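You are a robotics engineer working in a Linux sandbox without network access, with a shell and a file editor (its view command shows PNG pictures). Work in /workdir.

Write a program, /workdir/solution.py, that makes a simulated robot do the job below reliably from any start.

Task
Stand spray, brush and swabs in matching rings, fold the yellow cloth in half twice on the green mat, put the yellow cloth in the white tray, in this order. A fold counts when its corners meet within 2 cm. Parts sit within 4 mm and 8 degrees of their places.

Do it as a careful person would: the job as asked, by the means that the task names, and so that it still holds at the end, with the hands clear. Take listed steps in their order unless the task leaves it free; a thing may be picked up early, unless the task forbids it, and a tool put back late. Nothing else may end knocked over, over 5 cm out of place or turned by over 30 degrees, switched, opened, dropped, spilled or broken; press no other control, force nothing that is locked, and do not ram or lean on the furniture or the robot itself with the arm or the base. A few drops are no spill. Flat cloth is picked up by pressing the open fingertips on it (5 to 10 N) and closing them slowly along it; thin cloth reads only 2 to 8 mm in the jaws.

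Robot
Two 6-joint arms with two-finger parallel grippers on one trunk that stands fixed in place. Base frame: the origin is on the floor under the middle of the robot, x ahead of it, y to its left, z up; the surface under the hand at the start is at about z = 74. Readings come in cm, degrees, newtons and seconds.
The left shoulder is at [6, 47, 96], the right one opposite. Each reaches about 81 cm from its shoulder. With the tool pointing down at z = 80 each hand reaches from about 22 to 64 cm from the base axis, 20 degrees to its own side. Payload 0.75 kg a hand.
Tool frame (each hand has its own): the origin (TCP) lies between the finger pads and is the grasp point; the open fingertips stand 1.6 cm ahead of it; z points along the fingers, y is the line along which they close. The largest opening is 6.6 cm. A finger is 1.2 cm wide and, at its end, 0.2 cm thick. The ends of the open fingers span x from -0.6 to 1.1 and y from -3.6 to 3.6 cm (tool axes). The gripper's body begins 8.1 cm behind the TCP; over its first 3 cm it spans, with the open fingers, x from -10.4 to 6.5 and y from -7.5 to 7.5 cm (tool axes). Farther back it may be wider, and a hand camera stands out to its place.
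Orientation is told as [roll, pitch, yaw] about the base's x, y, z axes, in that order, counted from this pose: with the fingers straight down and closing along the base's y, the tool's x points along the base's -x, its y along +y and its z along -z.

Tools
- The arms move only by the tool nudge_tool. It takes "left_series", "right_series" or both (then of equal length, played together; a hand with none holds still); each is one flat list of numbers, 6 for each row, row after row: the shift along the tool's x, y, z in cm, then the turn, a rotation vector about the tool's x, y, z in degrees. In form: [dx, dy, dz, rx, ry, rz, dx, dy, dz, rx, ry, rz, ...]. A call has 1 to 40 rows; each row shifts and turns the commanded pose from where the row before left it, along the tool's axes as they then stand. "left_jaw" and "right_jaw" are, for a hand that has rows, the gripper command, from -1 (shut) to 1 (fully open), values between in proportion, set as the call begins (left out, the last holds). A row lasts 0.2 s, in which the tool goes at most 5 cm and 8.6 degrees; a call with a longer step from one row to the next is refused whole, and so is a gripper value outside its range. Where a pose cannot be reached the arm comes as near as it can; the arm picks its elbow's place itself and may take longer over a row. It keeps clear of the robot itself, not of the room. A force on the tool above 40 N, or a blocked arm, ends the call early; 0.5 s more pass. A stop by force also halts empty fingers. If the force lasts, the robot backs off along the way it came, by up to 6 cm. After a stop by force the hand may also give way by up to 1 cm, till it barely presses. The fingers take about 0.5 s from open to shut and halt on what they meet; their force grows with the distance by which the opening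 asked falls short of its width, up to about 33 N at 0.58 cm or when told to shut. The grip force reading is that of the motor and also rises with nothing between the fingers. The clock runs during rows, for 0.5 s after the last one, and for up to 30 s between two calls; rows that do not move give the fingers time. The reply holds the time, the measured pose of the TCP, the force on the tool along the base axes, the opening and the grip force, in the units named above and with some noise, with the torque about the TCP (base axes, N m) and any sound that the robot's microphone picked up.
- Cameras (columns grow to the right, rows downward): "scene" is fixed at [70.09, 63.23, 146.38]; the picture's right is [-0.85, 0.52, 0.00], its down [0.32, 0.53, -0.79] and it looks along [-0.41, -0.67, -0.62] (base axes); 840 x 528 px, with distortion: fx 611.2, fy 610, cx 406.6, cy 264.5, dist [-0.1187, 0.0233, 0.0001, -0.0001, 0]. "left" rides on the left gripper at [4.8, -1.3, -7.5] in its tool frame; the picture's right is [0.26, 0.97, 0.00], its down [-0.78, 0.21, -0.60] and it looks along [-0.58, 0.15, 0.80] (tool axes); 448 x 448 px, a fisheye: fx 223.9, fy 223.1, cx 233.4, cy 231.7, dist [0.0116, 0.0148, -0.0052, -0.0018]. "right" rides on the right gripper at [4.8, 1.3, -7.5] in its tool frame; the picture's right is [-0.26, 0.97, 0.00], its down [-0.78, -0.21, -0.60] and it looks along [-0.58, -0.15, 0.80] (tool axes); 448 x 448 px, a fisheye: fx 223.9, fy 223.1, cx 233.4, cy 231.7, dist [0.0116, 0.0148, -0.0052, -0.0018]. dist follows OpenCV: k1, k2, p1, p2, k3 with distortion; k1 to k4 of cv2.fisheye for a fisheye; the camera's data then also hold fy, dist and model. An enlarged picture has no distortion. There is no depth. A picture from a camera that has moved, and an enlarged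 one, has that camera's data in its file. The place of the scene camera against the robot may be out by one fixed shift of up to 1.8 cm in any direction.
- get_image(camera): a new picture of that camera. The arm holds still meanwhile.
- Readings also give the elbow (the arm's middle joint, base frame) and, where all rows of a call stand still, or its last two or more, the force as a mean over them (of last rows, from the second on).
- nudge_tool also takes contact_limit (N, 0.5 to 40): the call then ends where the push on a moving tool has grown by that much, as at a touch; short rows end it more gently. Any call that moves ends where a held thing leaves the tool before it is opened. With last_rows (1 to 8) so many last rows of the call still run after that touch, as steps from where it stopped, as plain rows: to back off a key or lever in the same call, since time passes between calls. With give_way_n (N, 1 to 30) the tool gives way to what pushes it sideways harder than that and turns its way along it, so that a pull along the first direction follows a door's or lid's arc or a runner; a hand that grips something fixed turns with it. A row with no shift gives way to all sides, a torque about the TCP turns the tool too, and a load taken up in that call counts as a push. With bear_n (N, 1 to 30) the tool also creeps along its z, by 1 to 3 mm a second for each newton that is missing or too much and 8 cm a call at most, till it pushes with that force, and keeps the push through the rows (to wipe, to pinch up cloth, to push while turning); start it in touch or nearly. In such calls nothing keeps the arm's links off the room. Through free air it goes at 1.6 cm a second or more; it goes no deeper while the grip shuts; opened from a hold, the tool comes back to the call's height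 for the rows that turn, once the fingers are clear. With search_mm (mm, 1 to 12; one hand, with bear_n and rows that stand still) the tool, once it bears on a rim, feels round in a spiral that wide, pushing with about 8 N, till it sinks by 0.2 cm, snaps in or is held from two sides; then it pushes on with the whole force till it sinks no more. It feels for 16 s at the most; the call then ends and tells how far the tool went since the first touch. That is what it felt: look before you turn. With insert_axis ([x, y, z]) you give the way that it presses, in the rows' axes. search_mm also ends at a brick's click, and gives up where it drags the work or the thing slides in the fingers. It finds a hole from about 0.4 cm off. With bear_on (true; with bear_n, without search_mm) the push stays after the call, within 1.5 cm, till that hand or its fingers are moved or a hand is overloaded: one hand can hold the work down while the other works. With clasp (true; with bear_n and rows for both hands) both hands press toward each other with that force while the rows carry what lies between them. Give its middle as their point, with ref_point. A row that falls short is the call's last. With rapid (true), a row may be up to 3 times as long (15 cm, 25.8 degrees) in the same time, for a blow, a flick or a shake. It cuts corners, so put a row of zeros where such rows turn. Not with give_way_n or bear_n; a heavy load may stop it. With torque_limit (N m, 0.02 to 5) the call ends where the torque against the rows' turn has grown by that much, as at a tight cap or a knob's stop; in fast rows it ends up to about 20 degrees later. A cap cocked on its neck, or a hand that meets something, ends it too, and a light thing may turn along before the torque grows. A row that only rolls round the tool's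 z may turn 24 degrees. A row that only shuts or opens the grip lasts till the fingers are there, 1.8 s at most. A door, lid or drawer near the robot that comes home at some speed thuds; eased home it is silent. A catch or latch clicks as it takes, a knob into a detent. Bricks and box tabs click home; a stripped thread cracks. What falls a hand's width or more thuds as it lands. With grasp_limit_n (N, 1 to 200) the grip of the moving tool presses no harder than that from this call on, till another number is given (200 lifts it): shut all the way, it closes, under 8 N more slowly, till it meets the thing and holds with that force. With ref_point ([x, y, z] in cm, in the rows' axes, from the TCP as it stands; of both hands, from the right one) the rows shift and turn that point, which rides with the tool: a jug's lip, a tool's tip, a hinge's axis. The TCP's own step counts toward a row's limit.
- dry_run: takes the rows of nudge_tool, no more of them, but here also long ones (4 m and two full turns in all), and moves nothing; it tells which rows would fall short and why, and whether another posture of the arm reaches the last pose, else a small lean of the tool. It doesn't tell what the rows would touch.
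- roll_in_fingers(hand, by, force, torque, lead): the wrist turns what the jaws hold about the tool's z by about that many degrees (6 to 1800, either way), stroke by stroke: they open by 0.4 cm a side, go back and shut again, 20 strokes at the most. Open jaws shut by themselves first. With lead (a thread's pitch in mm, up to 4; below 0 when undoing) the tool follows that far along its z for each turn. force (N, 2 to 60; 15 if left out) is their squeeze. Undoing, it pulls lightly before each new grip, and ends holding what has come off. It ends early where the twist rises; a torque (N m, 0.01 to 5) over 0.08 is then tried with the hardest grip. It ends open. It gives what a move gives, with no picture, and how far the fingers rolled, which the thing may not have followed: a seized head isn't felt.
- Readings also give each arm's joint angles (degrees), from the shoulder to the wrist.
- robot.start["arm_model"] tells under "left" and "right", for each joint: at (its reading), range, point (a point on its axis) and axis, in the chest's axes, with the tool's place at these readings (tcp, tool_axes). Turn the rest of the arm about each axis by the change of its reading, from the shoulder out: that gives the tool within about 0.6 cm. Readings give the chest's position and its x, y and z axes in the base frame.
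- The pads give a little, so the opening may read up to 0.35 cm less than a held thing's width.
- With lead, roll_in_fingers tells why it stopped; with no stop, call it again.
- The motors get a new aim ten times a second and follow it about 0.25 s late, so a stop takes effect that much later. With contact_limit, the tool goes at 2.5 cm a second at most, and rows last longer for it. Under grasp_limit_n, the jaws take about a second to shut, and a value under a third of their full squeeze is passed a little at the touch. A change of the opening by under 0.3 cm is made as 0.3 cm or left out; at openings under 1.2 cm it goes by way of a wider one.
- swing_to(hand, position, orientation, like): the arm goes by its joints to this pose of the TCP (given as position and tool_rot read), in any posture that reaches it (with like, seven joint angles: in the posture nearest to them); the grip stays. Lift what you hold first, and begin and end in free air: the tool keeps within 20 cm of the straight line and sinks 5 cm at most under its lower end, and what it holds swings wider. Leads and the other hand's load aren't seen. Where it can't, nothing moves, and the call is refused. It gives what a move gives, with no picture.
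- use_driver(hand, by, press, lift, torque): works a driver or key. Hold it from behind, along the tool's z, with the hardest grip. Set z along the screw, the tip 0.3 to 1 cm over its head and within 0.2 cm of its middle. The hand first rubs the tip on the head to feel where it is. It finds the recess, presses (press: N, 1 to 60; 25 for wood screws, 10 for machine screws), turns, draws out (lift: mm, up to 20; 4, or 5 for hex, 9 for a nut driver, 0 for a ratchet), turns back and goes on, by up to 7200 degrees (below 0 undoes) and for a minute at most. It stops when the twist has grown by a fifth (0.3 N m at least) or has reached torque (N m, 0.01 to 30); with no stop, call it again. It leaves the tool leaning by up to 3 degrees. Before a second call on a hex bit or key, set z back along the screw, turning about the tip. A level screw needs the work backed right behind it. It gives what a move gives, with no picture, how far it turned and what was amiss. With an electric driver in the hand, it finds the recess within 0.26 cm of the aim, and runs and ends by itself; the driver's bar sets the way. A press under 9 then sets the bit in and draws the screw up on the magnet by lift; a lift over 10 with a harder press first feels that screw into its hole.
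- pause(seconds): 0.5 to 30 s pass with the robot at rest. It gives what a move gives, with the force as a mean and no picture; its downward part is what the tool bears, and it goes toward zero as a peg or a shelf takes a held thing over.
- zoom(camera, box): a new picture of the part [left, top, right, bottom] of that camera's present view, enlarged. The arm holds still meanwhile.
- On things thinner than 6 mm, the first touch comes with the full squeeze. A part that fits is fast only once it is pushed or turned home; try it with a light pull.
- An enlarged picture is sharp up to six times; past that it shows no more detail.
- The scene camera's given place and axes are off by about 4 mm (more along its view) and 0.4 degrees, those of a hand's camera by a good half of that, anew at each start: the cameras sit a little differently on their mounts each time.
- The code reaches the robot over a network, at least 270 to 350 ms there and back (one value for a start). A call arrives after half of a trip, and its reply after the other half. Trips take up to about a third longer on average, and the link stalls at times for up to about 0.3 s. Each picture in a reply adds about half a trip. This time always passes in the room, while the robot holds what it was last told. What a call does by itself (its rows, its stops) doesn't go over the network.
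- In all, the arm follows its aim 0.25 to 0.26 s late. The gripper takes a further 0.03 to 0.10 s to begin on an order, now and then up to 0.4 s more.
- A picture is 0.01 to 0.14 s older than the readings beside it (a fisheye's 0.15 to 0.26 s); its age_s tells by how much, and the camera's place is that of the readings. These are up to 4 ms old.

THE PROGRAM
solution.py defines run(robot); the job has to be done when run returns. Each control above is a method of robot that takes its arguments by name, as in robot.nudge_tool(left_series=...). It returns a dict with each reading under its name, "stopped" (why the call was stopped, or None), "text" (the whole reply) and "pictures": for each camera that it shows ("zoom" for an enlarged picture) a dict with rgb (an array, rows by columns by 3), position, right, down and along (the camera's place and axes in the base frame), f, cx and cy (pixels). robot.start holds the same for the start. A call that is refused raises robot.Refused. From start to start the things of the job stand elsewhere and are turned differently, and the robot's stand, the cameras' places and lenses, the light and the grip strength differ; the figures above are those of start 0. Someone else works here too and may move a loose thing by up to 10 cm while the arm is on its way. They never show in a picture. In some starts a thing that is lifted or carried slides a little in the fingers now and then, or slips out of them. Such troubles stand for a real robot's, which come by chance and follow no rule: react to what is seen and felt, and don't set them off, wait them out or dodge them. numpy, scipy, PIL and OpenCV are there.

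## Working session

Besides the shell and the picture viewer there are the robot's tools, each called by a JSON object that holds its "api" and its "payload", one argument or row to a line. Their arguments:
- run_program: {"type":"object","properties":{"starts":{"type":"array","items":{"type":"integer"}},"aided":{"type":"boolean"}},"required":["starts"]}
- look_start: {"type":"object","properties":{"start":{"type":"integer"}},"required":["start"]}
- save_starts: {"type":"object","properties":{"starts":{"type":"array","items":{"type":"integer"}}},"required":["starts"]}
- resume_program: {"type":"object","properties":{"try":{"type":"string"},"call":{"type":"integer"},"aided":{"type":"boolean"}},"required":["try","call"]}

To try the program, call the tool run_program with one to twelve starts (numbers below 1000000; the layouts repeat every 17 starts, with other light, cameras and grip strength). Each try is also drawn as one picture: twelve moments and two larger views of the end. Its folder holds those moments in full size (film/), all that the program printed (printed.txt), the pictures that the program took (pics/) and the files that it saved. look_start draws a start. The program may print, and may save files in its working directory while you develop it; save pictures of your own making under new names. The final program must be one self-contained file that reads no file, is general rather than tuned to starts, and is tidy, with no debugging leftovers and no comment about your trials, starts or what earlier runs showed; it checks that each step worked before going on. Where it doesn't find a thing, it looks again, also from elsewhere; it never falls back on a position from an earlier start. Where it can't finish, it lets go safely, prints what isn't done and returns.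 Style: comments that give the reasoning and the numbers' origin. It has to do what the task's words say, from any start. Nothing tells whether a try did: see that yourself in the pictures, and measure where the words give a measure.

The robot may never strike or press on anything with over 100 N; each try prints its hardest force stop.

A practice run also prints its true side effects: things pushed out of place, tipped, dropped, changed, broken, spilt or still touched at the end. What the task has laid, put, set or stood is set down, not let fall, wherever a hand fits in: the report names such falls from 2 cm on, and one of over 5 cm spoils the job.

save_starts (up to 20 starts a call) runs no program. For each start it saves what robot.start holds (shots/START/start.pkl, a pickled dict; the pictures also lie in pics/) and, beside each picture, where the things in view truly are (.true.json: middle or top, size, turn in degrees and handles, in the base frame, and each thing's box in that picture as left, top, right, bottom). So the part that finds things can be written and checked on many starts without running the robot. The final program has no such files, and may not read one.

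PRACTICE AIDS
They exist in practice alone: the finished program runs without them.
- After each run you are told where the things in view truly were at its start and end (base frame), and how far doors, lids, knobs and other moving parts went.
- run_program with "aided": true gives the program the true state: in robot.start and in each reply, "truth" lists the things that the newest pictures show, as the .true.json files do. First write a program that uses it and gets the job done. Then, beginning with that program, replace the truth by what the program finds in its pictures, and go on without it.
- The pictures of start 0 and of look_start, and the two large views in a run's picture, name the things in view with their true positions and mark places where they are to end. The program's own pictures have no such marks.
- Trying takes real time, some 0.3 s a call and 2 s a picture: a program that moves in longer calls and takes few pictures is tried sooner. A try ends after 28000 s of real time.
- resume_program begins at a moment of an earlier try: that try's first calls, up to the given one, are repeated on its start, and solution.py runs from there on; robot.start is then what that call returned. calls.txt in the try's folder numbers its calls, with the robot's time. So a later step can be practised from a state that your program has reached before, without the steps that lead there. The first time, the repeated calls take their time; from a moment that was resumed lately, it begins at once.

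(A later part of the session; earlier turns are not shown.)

View /tmp/m0.png

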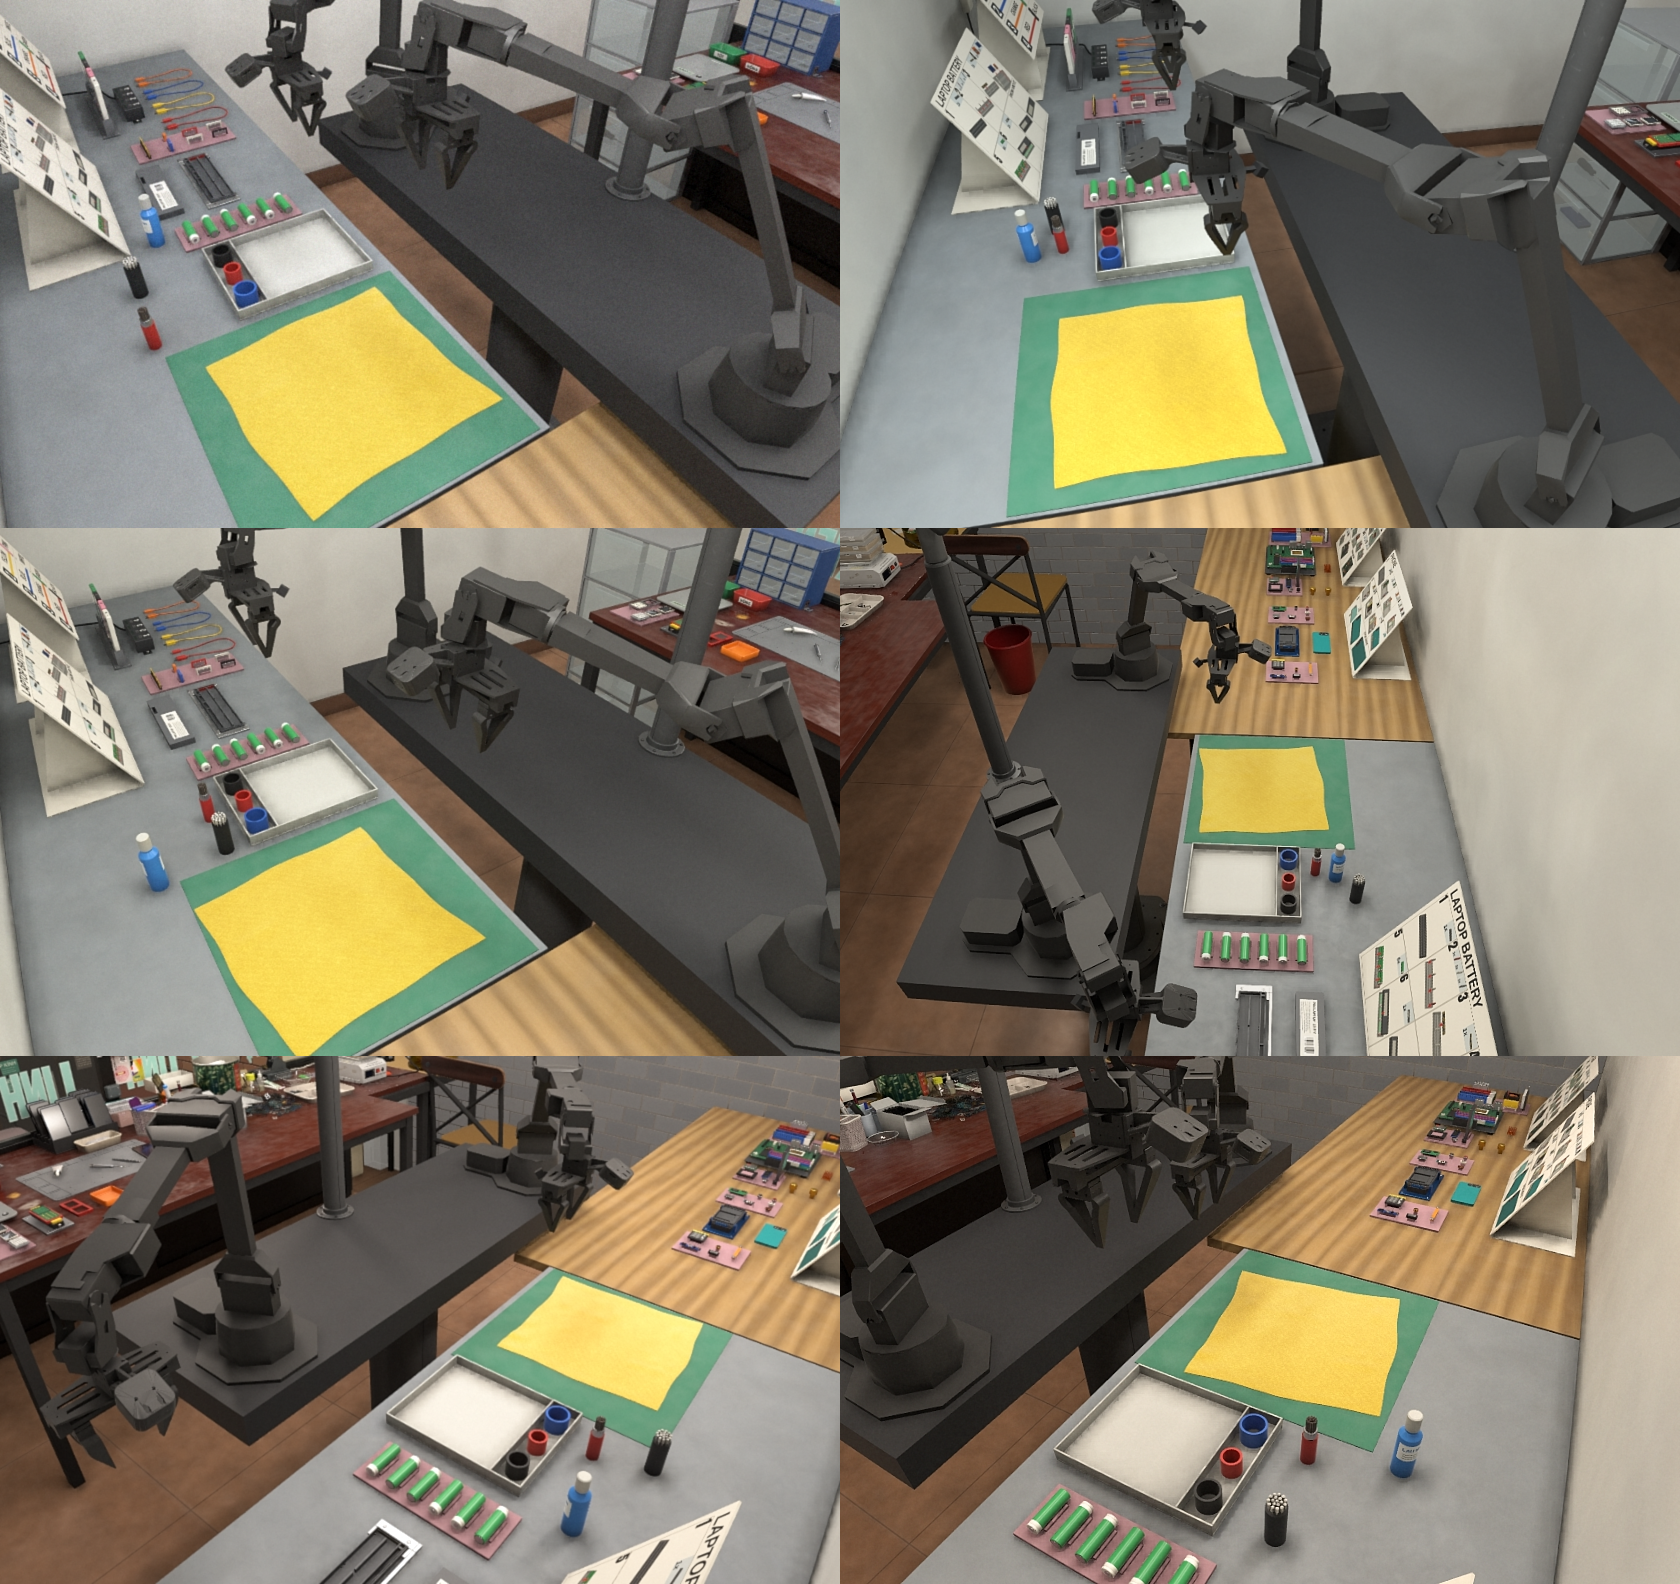

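View /tmp/m1.png

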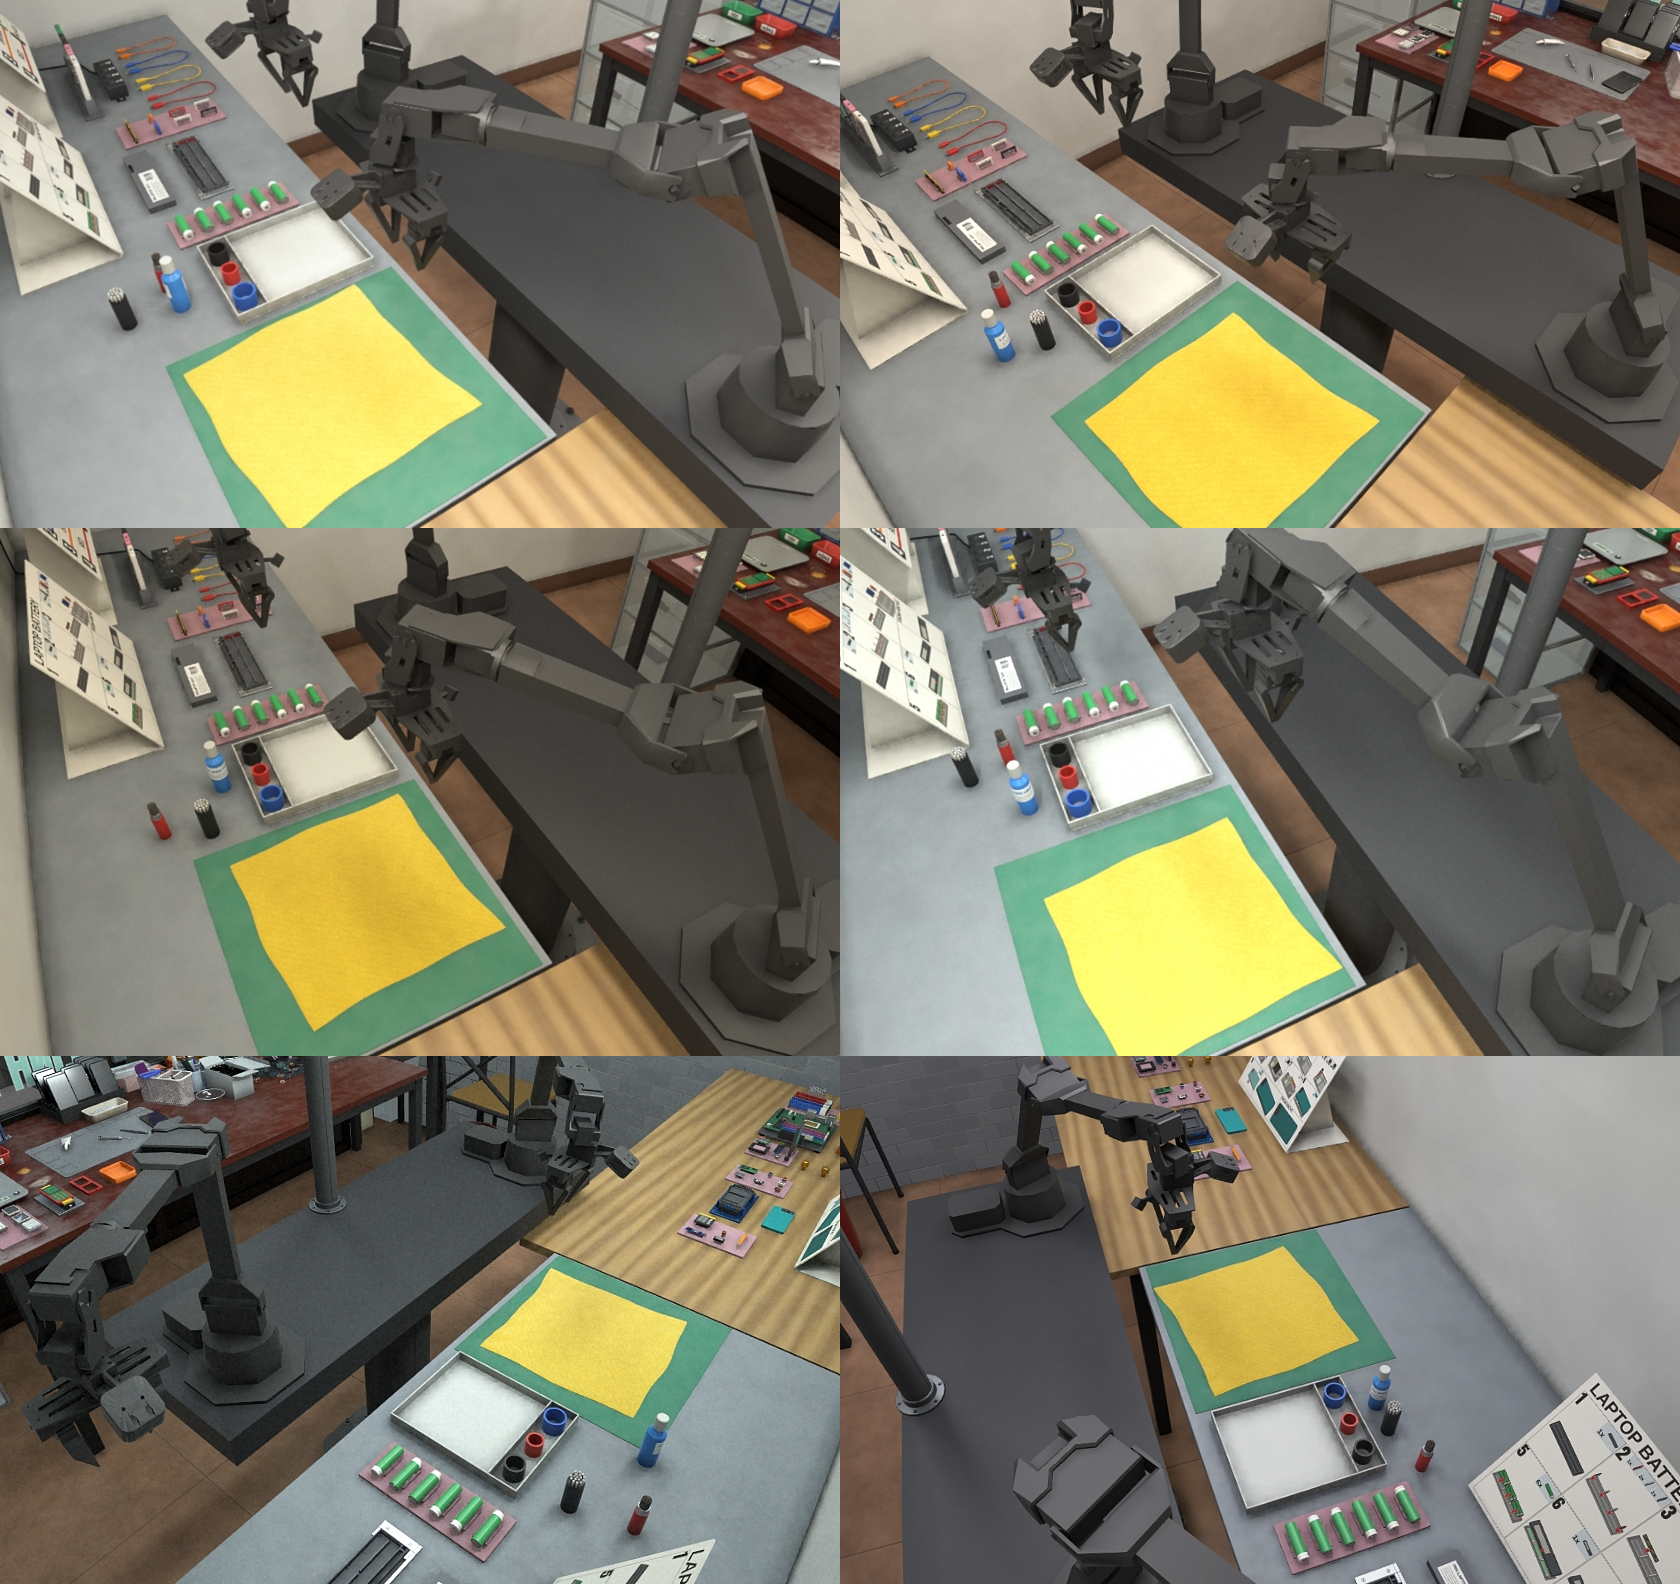

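View /tmp/m2.png

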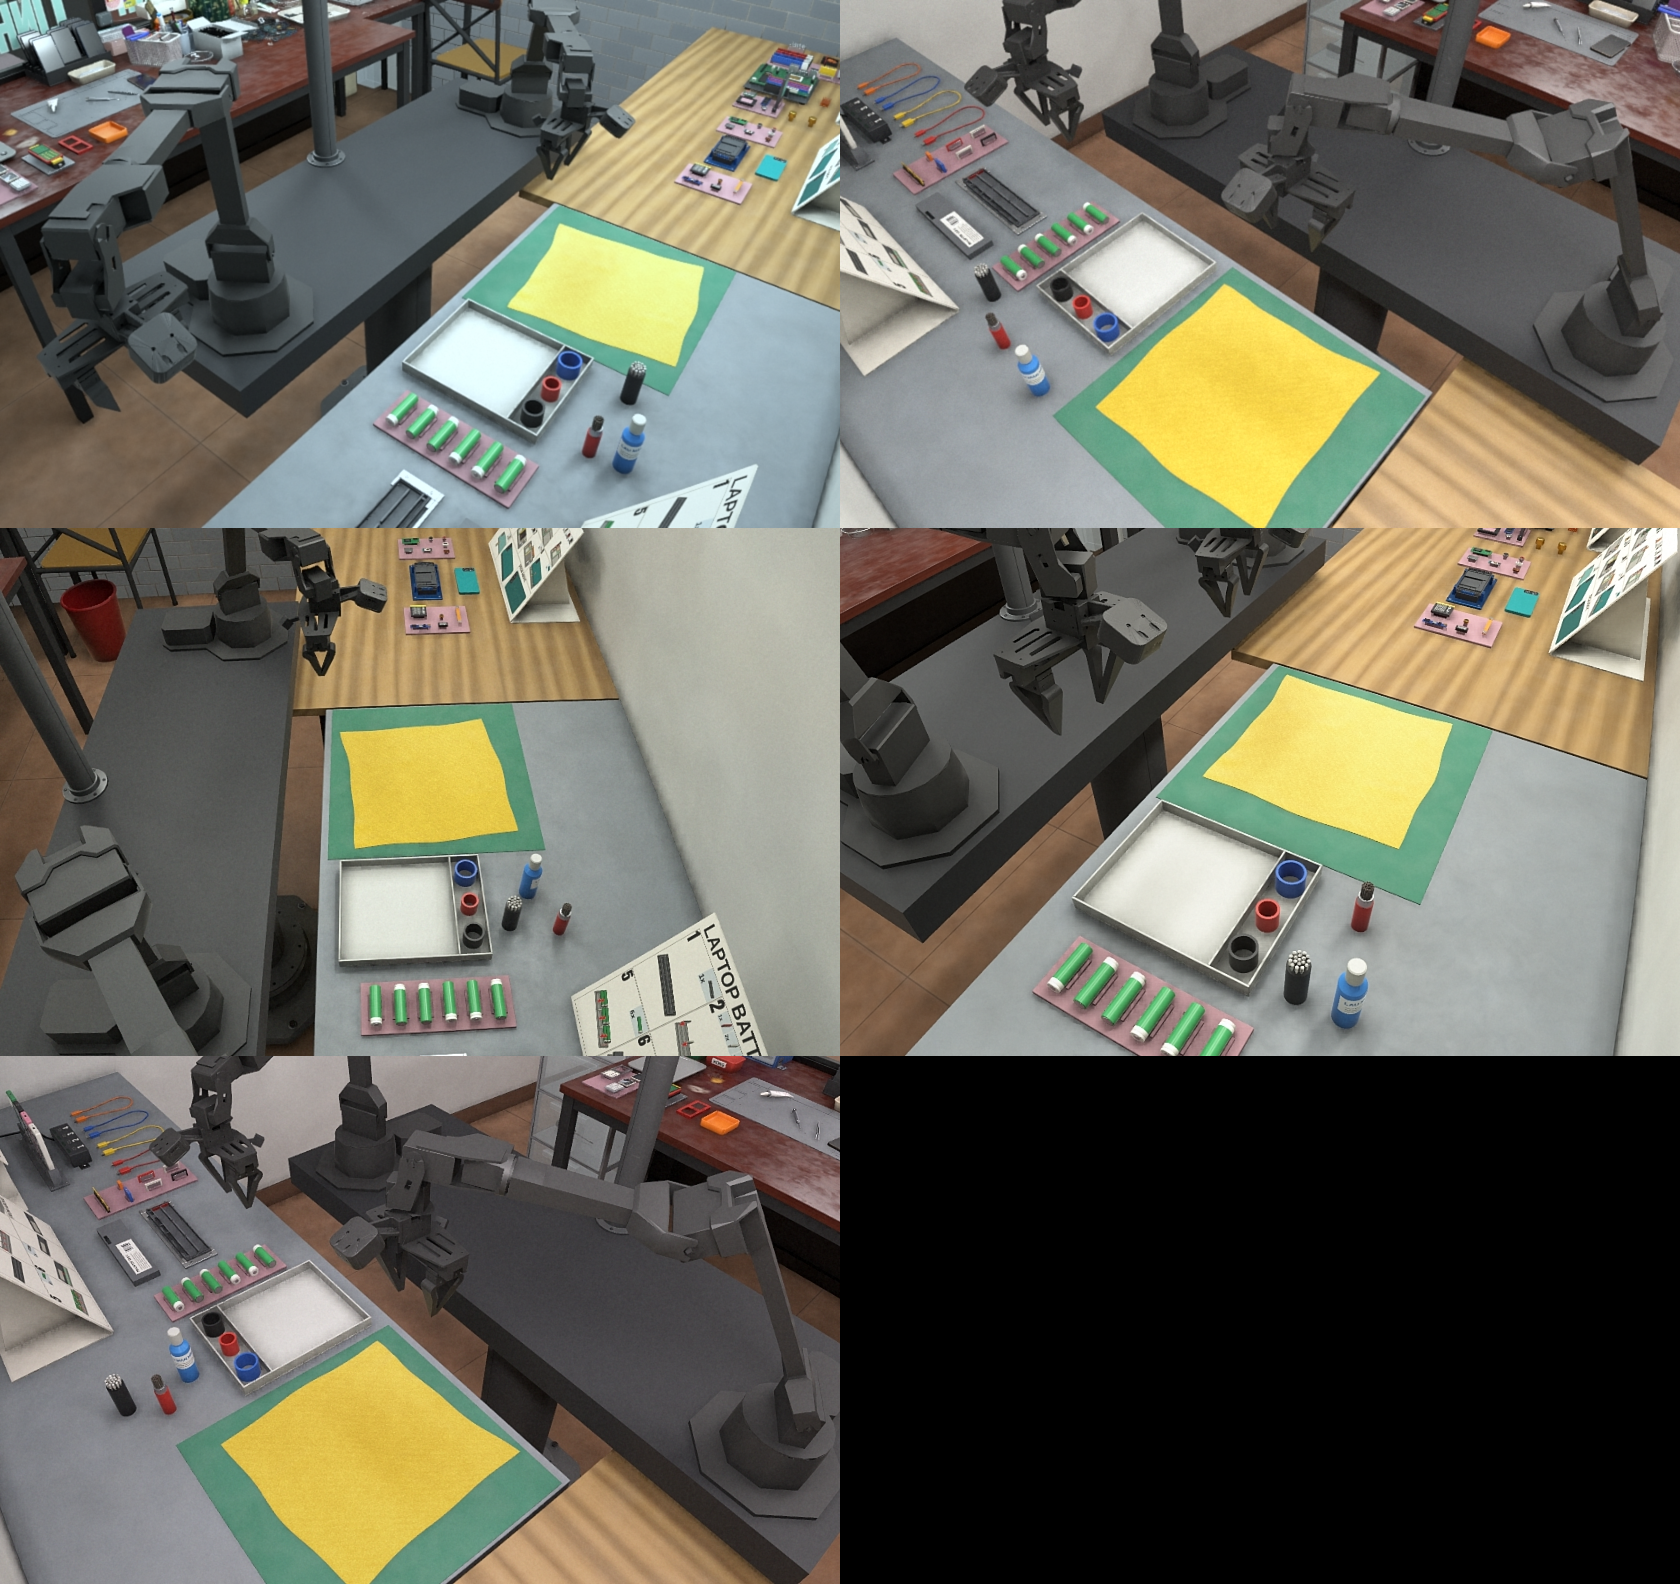

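```bash
mkdir -p /workdir/dev; cd /workdir; cat > solution.py <<'E'
import numpy as np, pickle, time, os
from scipy.spatial.transform import Rotation as Rot
R0=np.diag([-1.,1,-1])
def rot_of(r,h): return Rot.from_euler('xyz',r[h+'_tool_rot'],degrees=True).as_matrix()@R0
LOG=[]
def run(robot):
    print(os.getcwd(), os.listdir('.'))
    print([m for m in dir(robot) if not m.startswith('_')])
    s=robot.start
    print(s.keys()); print(s.get('truth'))
    def L(r):
        LOG.append(r); print(r['text']); print('stopped',r['stopped'], list(r.get('pictures',{}).keys())); return r
    L(robot.zoom(camera='scene',box=[190,220,330,320]))
    L(robot.zoom(camera='scene',box=[110,180,190,310]))
    L(robot.zoom(camera='scene',box=[110,280,190,360]))
    r=L(robot.nudge_tool(right_series=[-2,0,0,0,0,0]*5))
    r=L(robot.nudge_tool(right_series=[0,0,0,0,0,0]*2))
    r=L(robot.nudge_tool(right_series=[0,0,0,0,0,0]*2))
    r=L(robot.nudge_tool(right_series=[0,0,0,0,5,0]*6))
    r=L(robot.get_image(camera='right'))
    r=L(robot.nudge_tool(right_series=[0,0,0,0,-5,0]*12))
    r=L(robot.get_image(camera='right'))
    r=L(robot.dry_run(right_series=[0,0,40,0,0,0]))
    r=L(robot.nudge_tool(right_series=[0,0,0,0,0,0]*3,right_jaw=-1))
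    r=L(robot.get_image(camera='right'))
    r=L(robot.zoom(camera='right',box=[150,150,300,300]))
    r=L(robot.pause(seconds=1))
    pickle.dump(LOG,open('log.pkl','wb'))
E
```

```text
(no output)
```

{"api": "run_program", "payload": {
  "starts": [0],
  "aided": true
}}

```text
start 0: the program ran to its end; ended at 17 s after 15 calls; force stops 0; side effects: none; picture: runs/002_start0/film.png
truly, at the start (base frame, cm): screen spray middle [61.4, -45.0, 79.6], turned 40.0 degrees; dust brush middle [69.0, -16.5, 78.2], turned 88.0 degrees; swab tube middle [67.9, -31.0, 78.0], turned -88.0 degrees; yellow cloth middle [46.0, 7.0, 74.3], its own corners [[27.6, 22.0, 74.3], [31.1, -10.2, 74.3], [63.3, -7.4, 74.3], [59.8, 24.8, 74.3]], 100% lying open; green mat top [47.3, 8.0, 74.2], turned 90.0 degrees; white tray top [39.1, -25.0, 74.4], turned 90.0 degrees; battery cell middle [34.8, -43.0, 75.5], turned -90.0 degrees; battery cell middle [38.8, -43.0, 75.5], turned 90.0 degrees; white tray middle [41.8, -25.0, 75.7], turned -90.0 degrees; battery cell middle [42.8, -43.0, 75.5], turned 90.0 degrees; battery cell middle [46.8, -43.0, 75.5], turned -90.0 degrees; cell rest middle [44.8, -43.0, 74.5], turned -90.0 degrees; battery cell middle [50.8, -43.0, 75.5], turned -90.0 degrees; battery cell middle [54.8, -43.0, 75.5], turned 90.0 degrees; lower battery shell middle [44.8, -64.0, 74.6], turned -90.0 degrees
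truly, at the end (base frame, cm): screen spray middle [61.4, -45.0, 79.6], turned 40.0 degrees; dust brush middle [69.0, -16.5, 78.2], turned 88.0 degrees; swab tube middle [67.9, -31.0, 78.0], turned -88.0 degrees; yellow cloth middle [46.0, 7.0, 74.3], its own corners [[27.6, 22.0, 74.3], [31.1, -10.2, 74.3], [63.3, -7.4, 74.3], [59.8, 24.8, 74.3]], 100% lying open; green mat top [47.3, 8.0, 74.2], turned 90.0 degrees; white tray top [39.1, -25.0, 74.4], turned 90.0 degrees; white tray middle [41.8, -25.0, 75.7], turned -90.0 degrees; battery cell middle [42.8, -43.0, 75.5], turned 90.0 degrees; battery cell middle [46.8, -43.0, 75.5], turned -90.0 degrees; battery cell middle [38.8, -43.0, 75.5], turned 90.0 degrees; cell rest middle [44.8, -43.0, 74.5], turned -90.0 degrees; battery cell middle [50.8, -43.0, 75.5], turned -90.0 degrees; battery cell middle [34.8, -43.0, 75.5], turned -90.0 degrees; battery cell middle [54.8, -43.0, 75.5], turned 90.0 degrees; lower battery shell middle [44.8, -64.0, 74.6], turned -90.0 degrees; upper battery shell middle [56.3, -64.0, 74.7], turned -90.0 degrees
6, 0.3, 0.0]
left_wrist_force: [-2.0, 2.0, -1.2]
left_wrist_torque: [-0.06, -0.05, 0.02]
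left_finger_gap: 6.59
left_gripper_force: 0.1
left_joint angles: [62.1, 28.0, 0.0, 51.0, 0.0, 101.7, 62.0]
left_elbow: [15.11, 29.88, 119.7]
right_position: [43.34, -31.5, 97.82]
right_tool_rot: [-0.8, -28.3, 0.1]
right_wrist_force: [5.4, 2.1, 0.6]
right_wrist_torque: [-0.04, 0.12, -0.02]
right_finger_gap: 6.59
right_gripper_force: 0.1
right_joint angles: [29.5, -3.6, 0.0, 114.9, -19.9, 45.7, 40.6]
right_elbow: [9.5, -45.02, 126.28]
right joints allow a turn about the tool's z of: [130.0, -210.0]
chest position: [-0.0, -0.0, 95.99]
chest axes: [[1.0, 0.0, 0.0], [0.0, 1.0, 0.0], [0.0, 0.0, 1.0]]
stopped None []
taken
stopped None ['right']
every row is in reach
stopped None []
clock: 14.2
left_position: [28.77, 4.1, 105.44]
left_tool_rot: [0.6, 0.3, 0.0]
left_wrist_force: [-0.9, 1.2, -0.4]
left_mean force: [-1.16, 2.05, -1.01]
left_wrist_torque: [-0.07, -0.02, -0.03]
left_finger_gap: 6.59
left_gripper_force: 0.0
left_joint angles: [62.1, 28.1, 0.0, 50.9, 0.0, 101.8, 62.0]
left_elbow: [15.11, 29.88, 119.7]
right_position: [43.26, -31.47, 97.81]
right_tool_rot: [-0.7, -28.7, 0.4]
right_wrist_force: [2.9, 1.2, -0.7]
right_mean force: [4.01, 1.97, -0.3]
right_wrist_torque: [0.09, -0.1, 0.02]
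right_finger_gap: 0.0
right_gripper_force: 25.8
right_joint angles: [29.5, -3.9, 0.0, 115.4, -20.1, 45.1, 40.6]
right_elbow: [9.4, -45.1, 126.28]
right joints allow a turn about the tool's z of: [130.0, -210.0]
chest position: [-0.0, -0.0, 95.99]
chest axes: [[1.0, 0.0, 0.0], [0.0, 1.0, 0.0], [0.0, 0.0, 1.0]]
stopped None []
taken
stopped None ['right']
2.73 times; it has an f, cx and cy of its own
stopped None ['zoom']
clock: 17.0
left_position: [28.77, 4.1, 105.44]
left_tool_rot: [0.7, 0.3, 0.0]
left_wrist_force: [-1.1, 1.3, -1.5]
left_mean force: [-1.04, 1.46, -0.8]
left_wrist_torque: [-0.05, -0.04, 0.01]
left_finger_gap: 6.59
left_gripper_force: 0.1
left_joint angles: [62.1, 28.1, 0.0, 50.9, 0.0, 101.8, 62.0]
left_elbow: [15.11, 29.88, 119.7]
right_position: [43.22, -31.49, 97.82]
right_tool_rot: [-0.7, -28.7, 0.4]
right_wrist_force: [2.9, 1.2, -0.8]
right_mean force: [2.9, 1.35, -0.74]
right_wrist_torque: [0.1, -0.06, 0.04]
right_finger_gap: 0.0
right_gripper_force: 26.5
right_joint angles: [29.6, -3.9, 0.0, 115.4, -20.1, 45.2, 40.6]
right_elbow: [9.4, -45.1, 126.28]
chest position: [-0.0, -0.0, 95.99]
chest axes: [[1.0, 0.0, 0.0], [0.0, 1.0, 0.0], [0.0, 0.0, 1.0]]
stopped None []
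```

```bash
cd /workdir; ls -R runs/002_start0; cat runs/002_start0/calls.txt; grep -v -e '^left_' -e '^chest' runs/002_start0/printed.txt | cut -c1-600
```

```text
runs/002_start0:
calls.txt
film
film.png
log.pkl
pics
printed.txt
solution.py

runs/002_start0/film:
00_0s.png
01_0s.png
02_6s.png
03_6s.png
04_6s.png
05_12s.png
06_12s.png
07_17s.png
08_17s.png
09_17s.png
10_17s.png
11_17s.png

runs/002_start0/pics:
000_left.json
000_left.png
000_right.json
000_right.png
000_scene.json
000_scene.png
001_zoom.json
001_zoom.png
002_zoom.json
002_zoom.png
003_zoom.json
003_zoom.png
009_right.json
009_right.png
012_right.json
012_right.png
015_right.json
015_right.png
016_zoom.json
016_zoom.png
1 0.2 s zoom
2 0.7 s zoom
3 1.3 s zoom
4 3.3 s nudge_tool
5 4.5 s nudge_tool
6 5.8 s nudge_tool
7 7.8 s nudge_tool
8 8.2 s get_image
9 11.5 s nudge_tool
10 11.8 s get_image
11 12.4 s dry_run
12 14.2 s nudge_tool
13 14.5 s get_image
14 15.0 s zoom
15 17.0 s pause
/workdir/runs/002_start0 ['.link', 'solution.py', 'printed.txt', 'pics']
['Refused', 'start']
dict_keys(['stopped', 'text', 'clock', 'left_position', 'left_tool_rot', 'left_wrist_force', 'left_wrist_torque', 'left_finger_gap', 'left_gripper_force', 'left_joint angles', 'left_elbow', 'right_position', 'right_tool_rot', 'right_wrist_force', 'right_wrist_torque', 'right_finger_gap', 'right_gripper_force', 'right_joint angles', 'right_elbow', 'chest position', 'chest axes', 'truth', 'pictures', 'arm_model'])
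[{'name': 'screen spray', 'centre': [61.4, -45.0, 79.6], 'size': [3.2, 3.2, 11.2], 'yaw': 40.0, 'tilt': 0, 'foot_top_z': [74.0, 85.2]}, {'name': 'dust brush', 'centre': [69.0, -16.5, 78.2], 'size': [2.2, 2.2, 8.5], 'yaw': 88.0, 'tilt': 0, 'foot_top_z': [74.0, 82.5]}, {'name': 'swab tube', 'centre': [67.9, -31.0, 78.0], 'size': [2.8, 2.8, 8.0], 'yaw': -88.0, 'tilt': 0, 'foot_top_z': [74.0, 82.0]}, {'name': 'yellow cloth', 'centre': [46.0, 7.0, 74.3], 'corners': [[27.6, 22.0, 74.3], [31.1, -10.2, 74.3], [63.3, -7.4, 74.3], [59.8, 24.8, 74.3]], 'top_z': 74.5, 'own_corners': [[27.6, 22.0, 74.3], [
5.16 times; it has an f, cx and cy of its own
stopped None ['zoom']
3.91 times; it has an f, cx and cy of its own
stopped None ['zoom']
6.34 times; it has an f, cx and cy of its own
stopped None ['zoom']
clock: 3.3
right_position: [42.84, -31.51, 98.47]
right_tool_rot: [-0.1, 0.1, 0.1]
right_wrist_force: [-5.3, -1.7, -1.8]
right_wrist_torque: [0.02, -0.12, -0.05]
right_finger_gap: 6.59
right_gripper_force: 0.1
right_joint angles: [22.8, 9.2, 0.0, 92.8, 0.0, 78.2, 22.7]
right_elbow: [15.8, -42.9, 124.7]
right joints allow a turn about the tool's z of: [150.0, -190.0]
stopped None []
clock: 4.5
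right_position: [42.93, -31.48, 98.52]
right_tool_rot: [0.0, 0.1, 0.0]
right_wrist_force: [-5.0, -1.6, -1.6]
right_mean force: [-5.13, -1.79, -1.98]
right_wrist_torque: [0.02, -0.12, -0.05]
right_finger_gap: 6.59
right_gripper_force: 0.1
right_joint angles: [22.8, 9.3, 0.0, 92.5, 0.0, 78.3, 22.7]
right_elbow: [15.89, -42.79, 124.59]
right joints allow a turn about the tool's z of: [150.0, -190.0]
stopped None []
clock: 5.8
right_position: [42.96, -31.47, 98.54]
right_tool_rot: [0.0, 0.0, 0.0]
right_wrist_force: [-4.1, -1.9, -2.6]
right_mean force: [-4.84, -2.1, -1.76]
right_wrist_torque: [0.04, -0.16, -0.02]
right_finger_gap: 6.59
right_gripper_force: 0.0
right_joint angles: [22.8, 9.3, 0.0, 92.4, 0.0, 78.3, 22.7]
right_elbow: [15.89, -42.79, 124.59]
right joints allow a turn about the tool's z of: [150.0, -190.0]
stopped None []
clock: 7.8
right_position: [43.02, -31.54, 98.57]
right_tool_rot: [-0.1, 30.1, 0.1]
right_wrist_force: [-7.9, -2.0, -1.3]
right_wrist_torque: [0.0, -0.13, -0.02]
right_finger_gap: 6.59
right_gripper_force: 0.1
right_joint angles: [18.3, 28.9, 0.0, 67.8, 9.6, 111.8, 19.4]
right_elbow: [24.7, -40.8, 119.4]
right joints allow a turn about the tool's z of: [150.0, -190.0]
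stopped None []
taken
stopped None ['right']
clock: 11.5
right_position: [43.34, -31.5, 97.82]
right_tool_rot: [-0.8, -28.3, 0.1]
right_wrist_force: [5.4, 2.1, 0.6]
right_wrist_torque: [-0.04, 0.12, -0.02]
right_finger_gap: 6.59
right_gripper_force: 0.1
right_joint angles: [29.5, -3.6, 0.0, 114.9, -19.9, 45.7, 40.6]
right_elbow: [9.5, -45.02, 126.28]
right joints allow a turn about the tool's z of: [130.0, -210.0]
stopped None []
taken
stopped None ['right']
every row is in reach
stopped None []
clock: 14.2
right_position: [43.26, -31.47, 97.81]
right_tool_rot: [-0.7, -28.7, 0.4]
right_wrist_force: [2.9, 1.2, -0.7]
right_mean force: [4.01, 1.97, -0.3]
right_wrist_torque: [0.09, -0.1, 0.02]
right_finger_gap: 0.0
right_gripper_force: 25.8
right_joint angles: [29.5, -3.9, 0.0, 115.4, -20.1, 45.1, 40.6]
right_elbow: [9.4, -45.1, 126.28]
right joints allow a turn about the tool's z of: [130.0, -210.0]
stopped None []
taken
stopped None ['right']
2.73 times; it has an f, cx and cy of its own
stopped None ['zoom']
clock: 17.0
right_position: [43.22, -31.49, 97.82]
right_tool_rot: [-0.7, -28.7, 0.4]
right_wrist_force: [2.9, 1.2, -0.8]
right_mean force: [2.9, 1.35, -0.74]
right_wrist_torque: [0.1, -0.06, 0.04]
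right_finger_gap: 0.0
right_gripper_force: 26.5
right_joint angles: [29.6, -3.9, 0.0, 115.4, -20.1, 45.2, 40.6]
right_elbow: [9.4, -45.1, 126.28]
stopped None []
```

```bash
cd /workdir; cat > dev/mont.py <<'E'
import sys
from PIL import Image, ImageDraw
def mont(files,out,cols=3,h=None):
    ims=[Image.open(f).convert('RGB') for f in files]
    if h: ims=[m.resize((int(m.width*h/m.height),h),Image.LANCZOS) for m in ims]
    w=max(m.width for m in ims); H=max(m.height for m in ims)
    rows=(len(ims)+cols-1)//cols
    W=Image.new('RGB',(w*cols,H*rows))
    for i,(m,f) in enumerate(zip(ims,files)):
        ImageDraw.Draw(m).text((3,3),'/'.join(f.split('/')[-3:]).replace('/pics',''),fill=(255,0,255))
        W.paste(m,((i%cols)*w,(i//cols)*H))
    W.save(out)
if __name__=='__main__':
    mont(sys.argv[4:],sys.argv[1],int(sys.argv[2]),int(sys.argv[3]) or None)
E
P=runs/002_start0/pics; python3 dev/mont.py /tmp/a.png 3 500 $P/00[123]_zoom.png $P/009_right.png $P/012_right.png $P/015_right.png $P/016_zoom.png; cat $P/016_zoom.json $P/001_zoom.json; python3 -c "
from PIL import Image
import glob
for f in sorted(glob.glob('$P/*zoom.png')): print(f,Image.open(f).size)"
```

```text
{"position": [35.47, -30.16, 102.06], "right": [0.2262, 0.9675, 0.1132], "down": [0.3937, -0.197, 0.8979], "along": [0.891, -0.1585, -0.4254], "f": 611.8, "cx": 250.7, "cy": 245.4, "age_s": 0.205}{"position": [70.09, 63.23, 146.38], "right": [-0.8518, 0.5238, 0.0], "down": [0.3237, 0.5265, -0.7862], "along": [-0.4118, -0.6697, -0.618], "f": 3155.3, "cx": 1185.9, "cy": 233.9, "age_s": 0.043}runs/002_start0/pics/001_zoom.png (840, 526)
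runs/002_start0/pics/002_zoom.png (840, 526)
runs/002_start0/pics/003_zoom.png (840, 526)
runs/002_start0/pics/016_zoom.png (448, 448)
```

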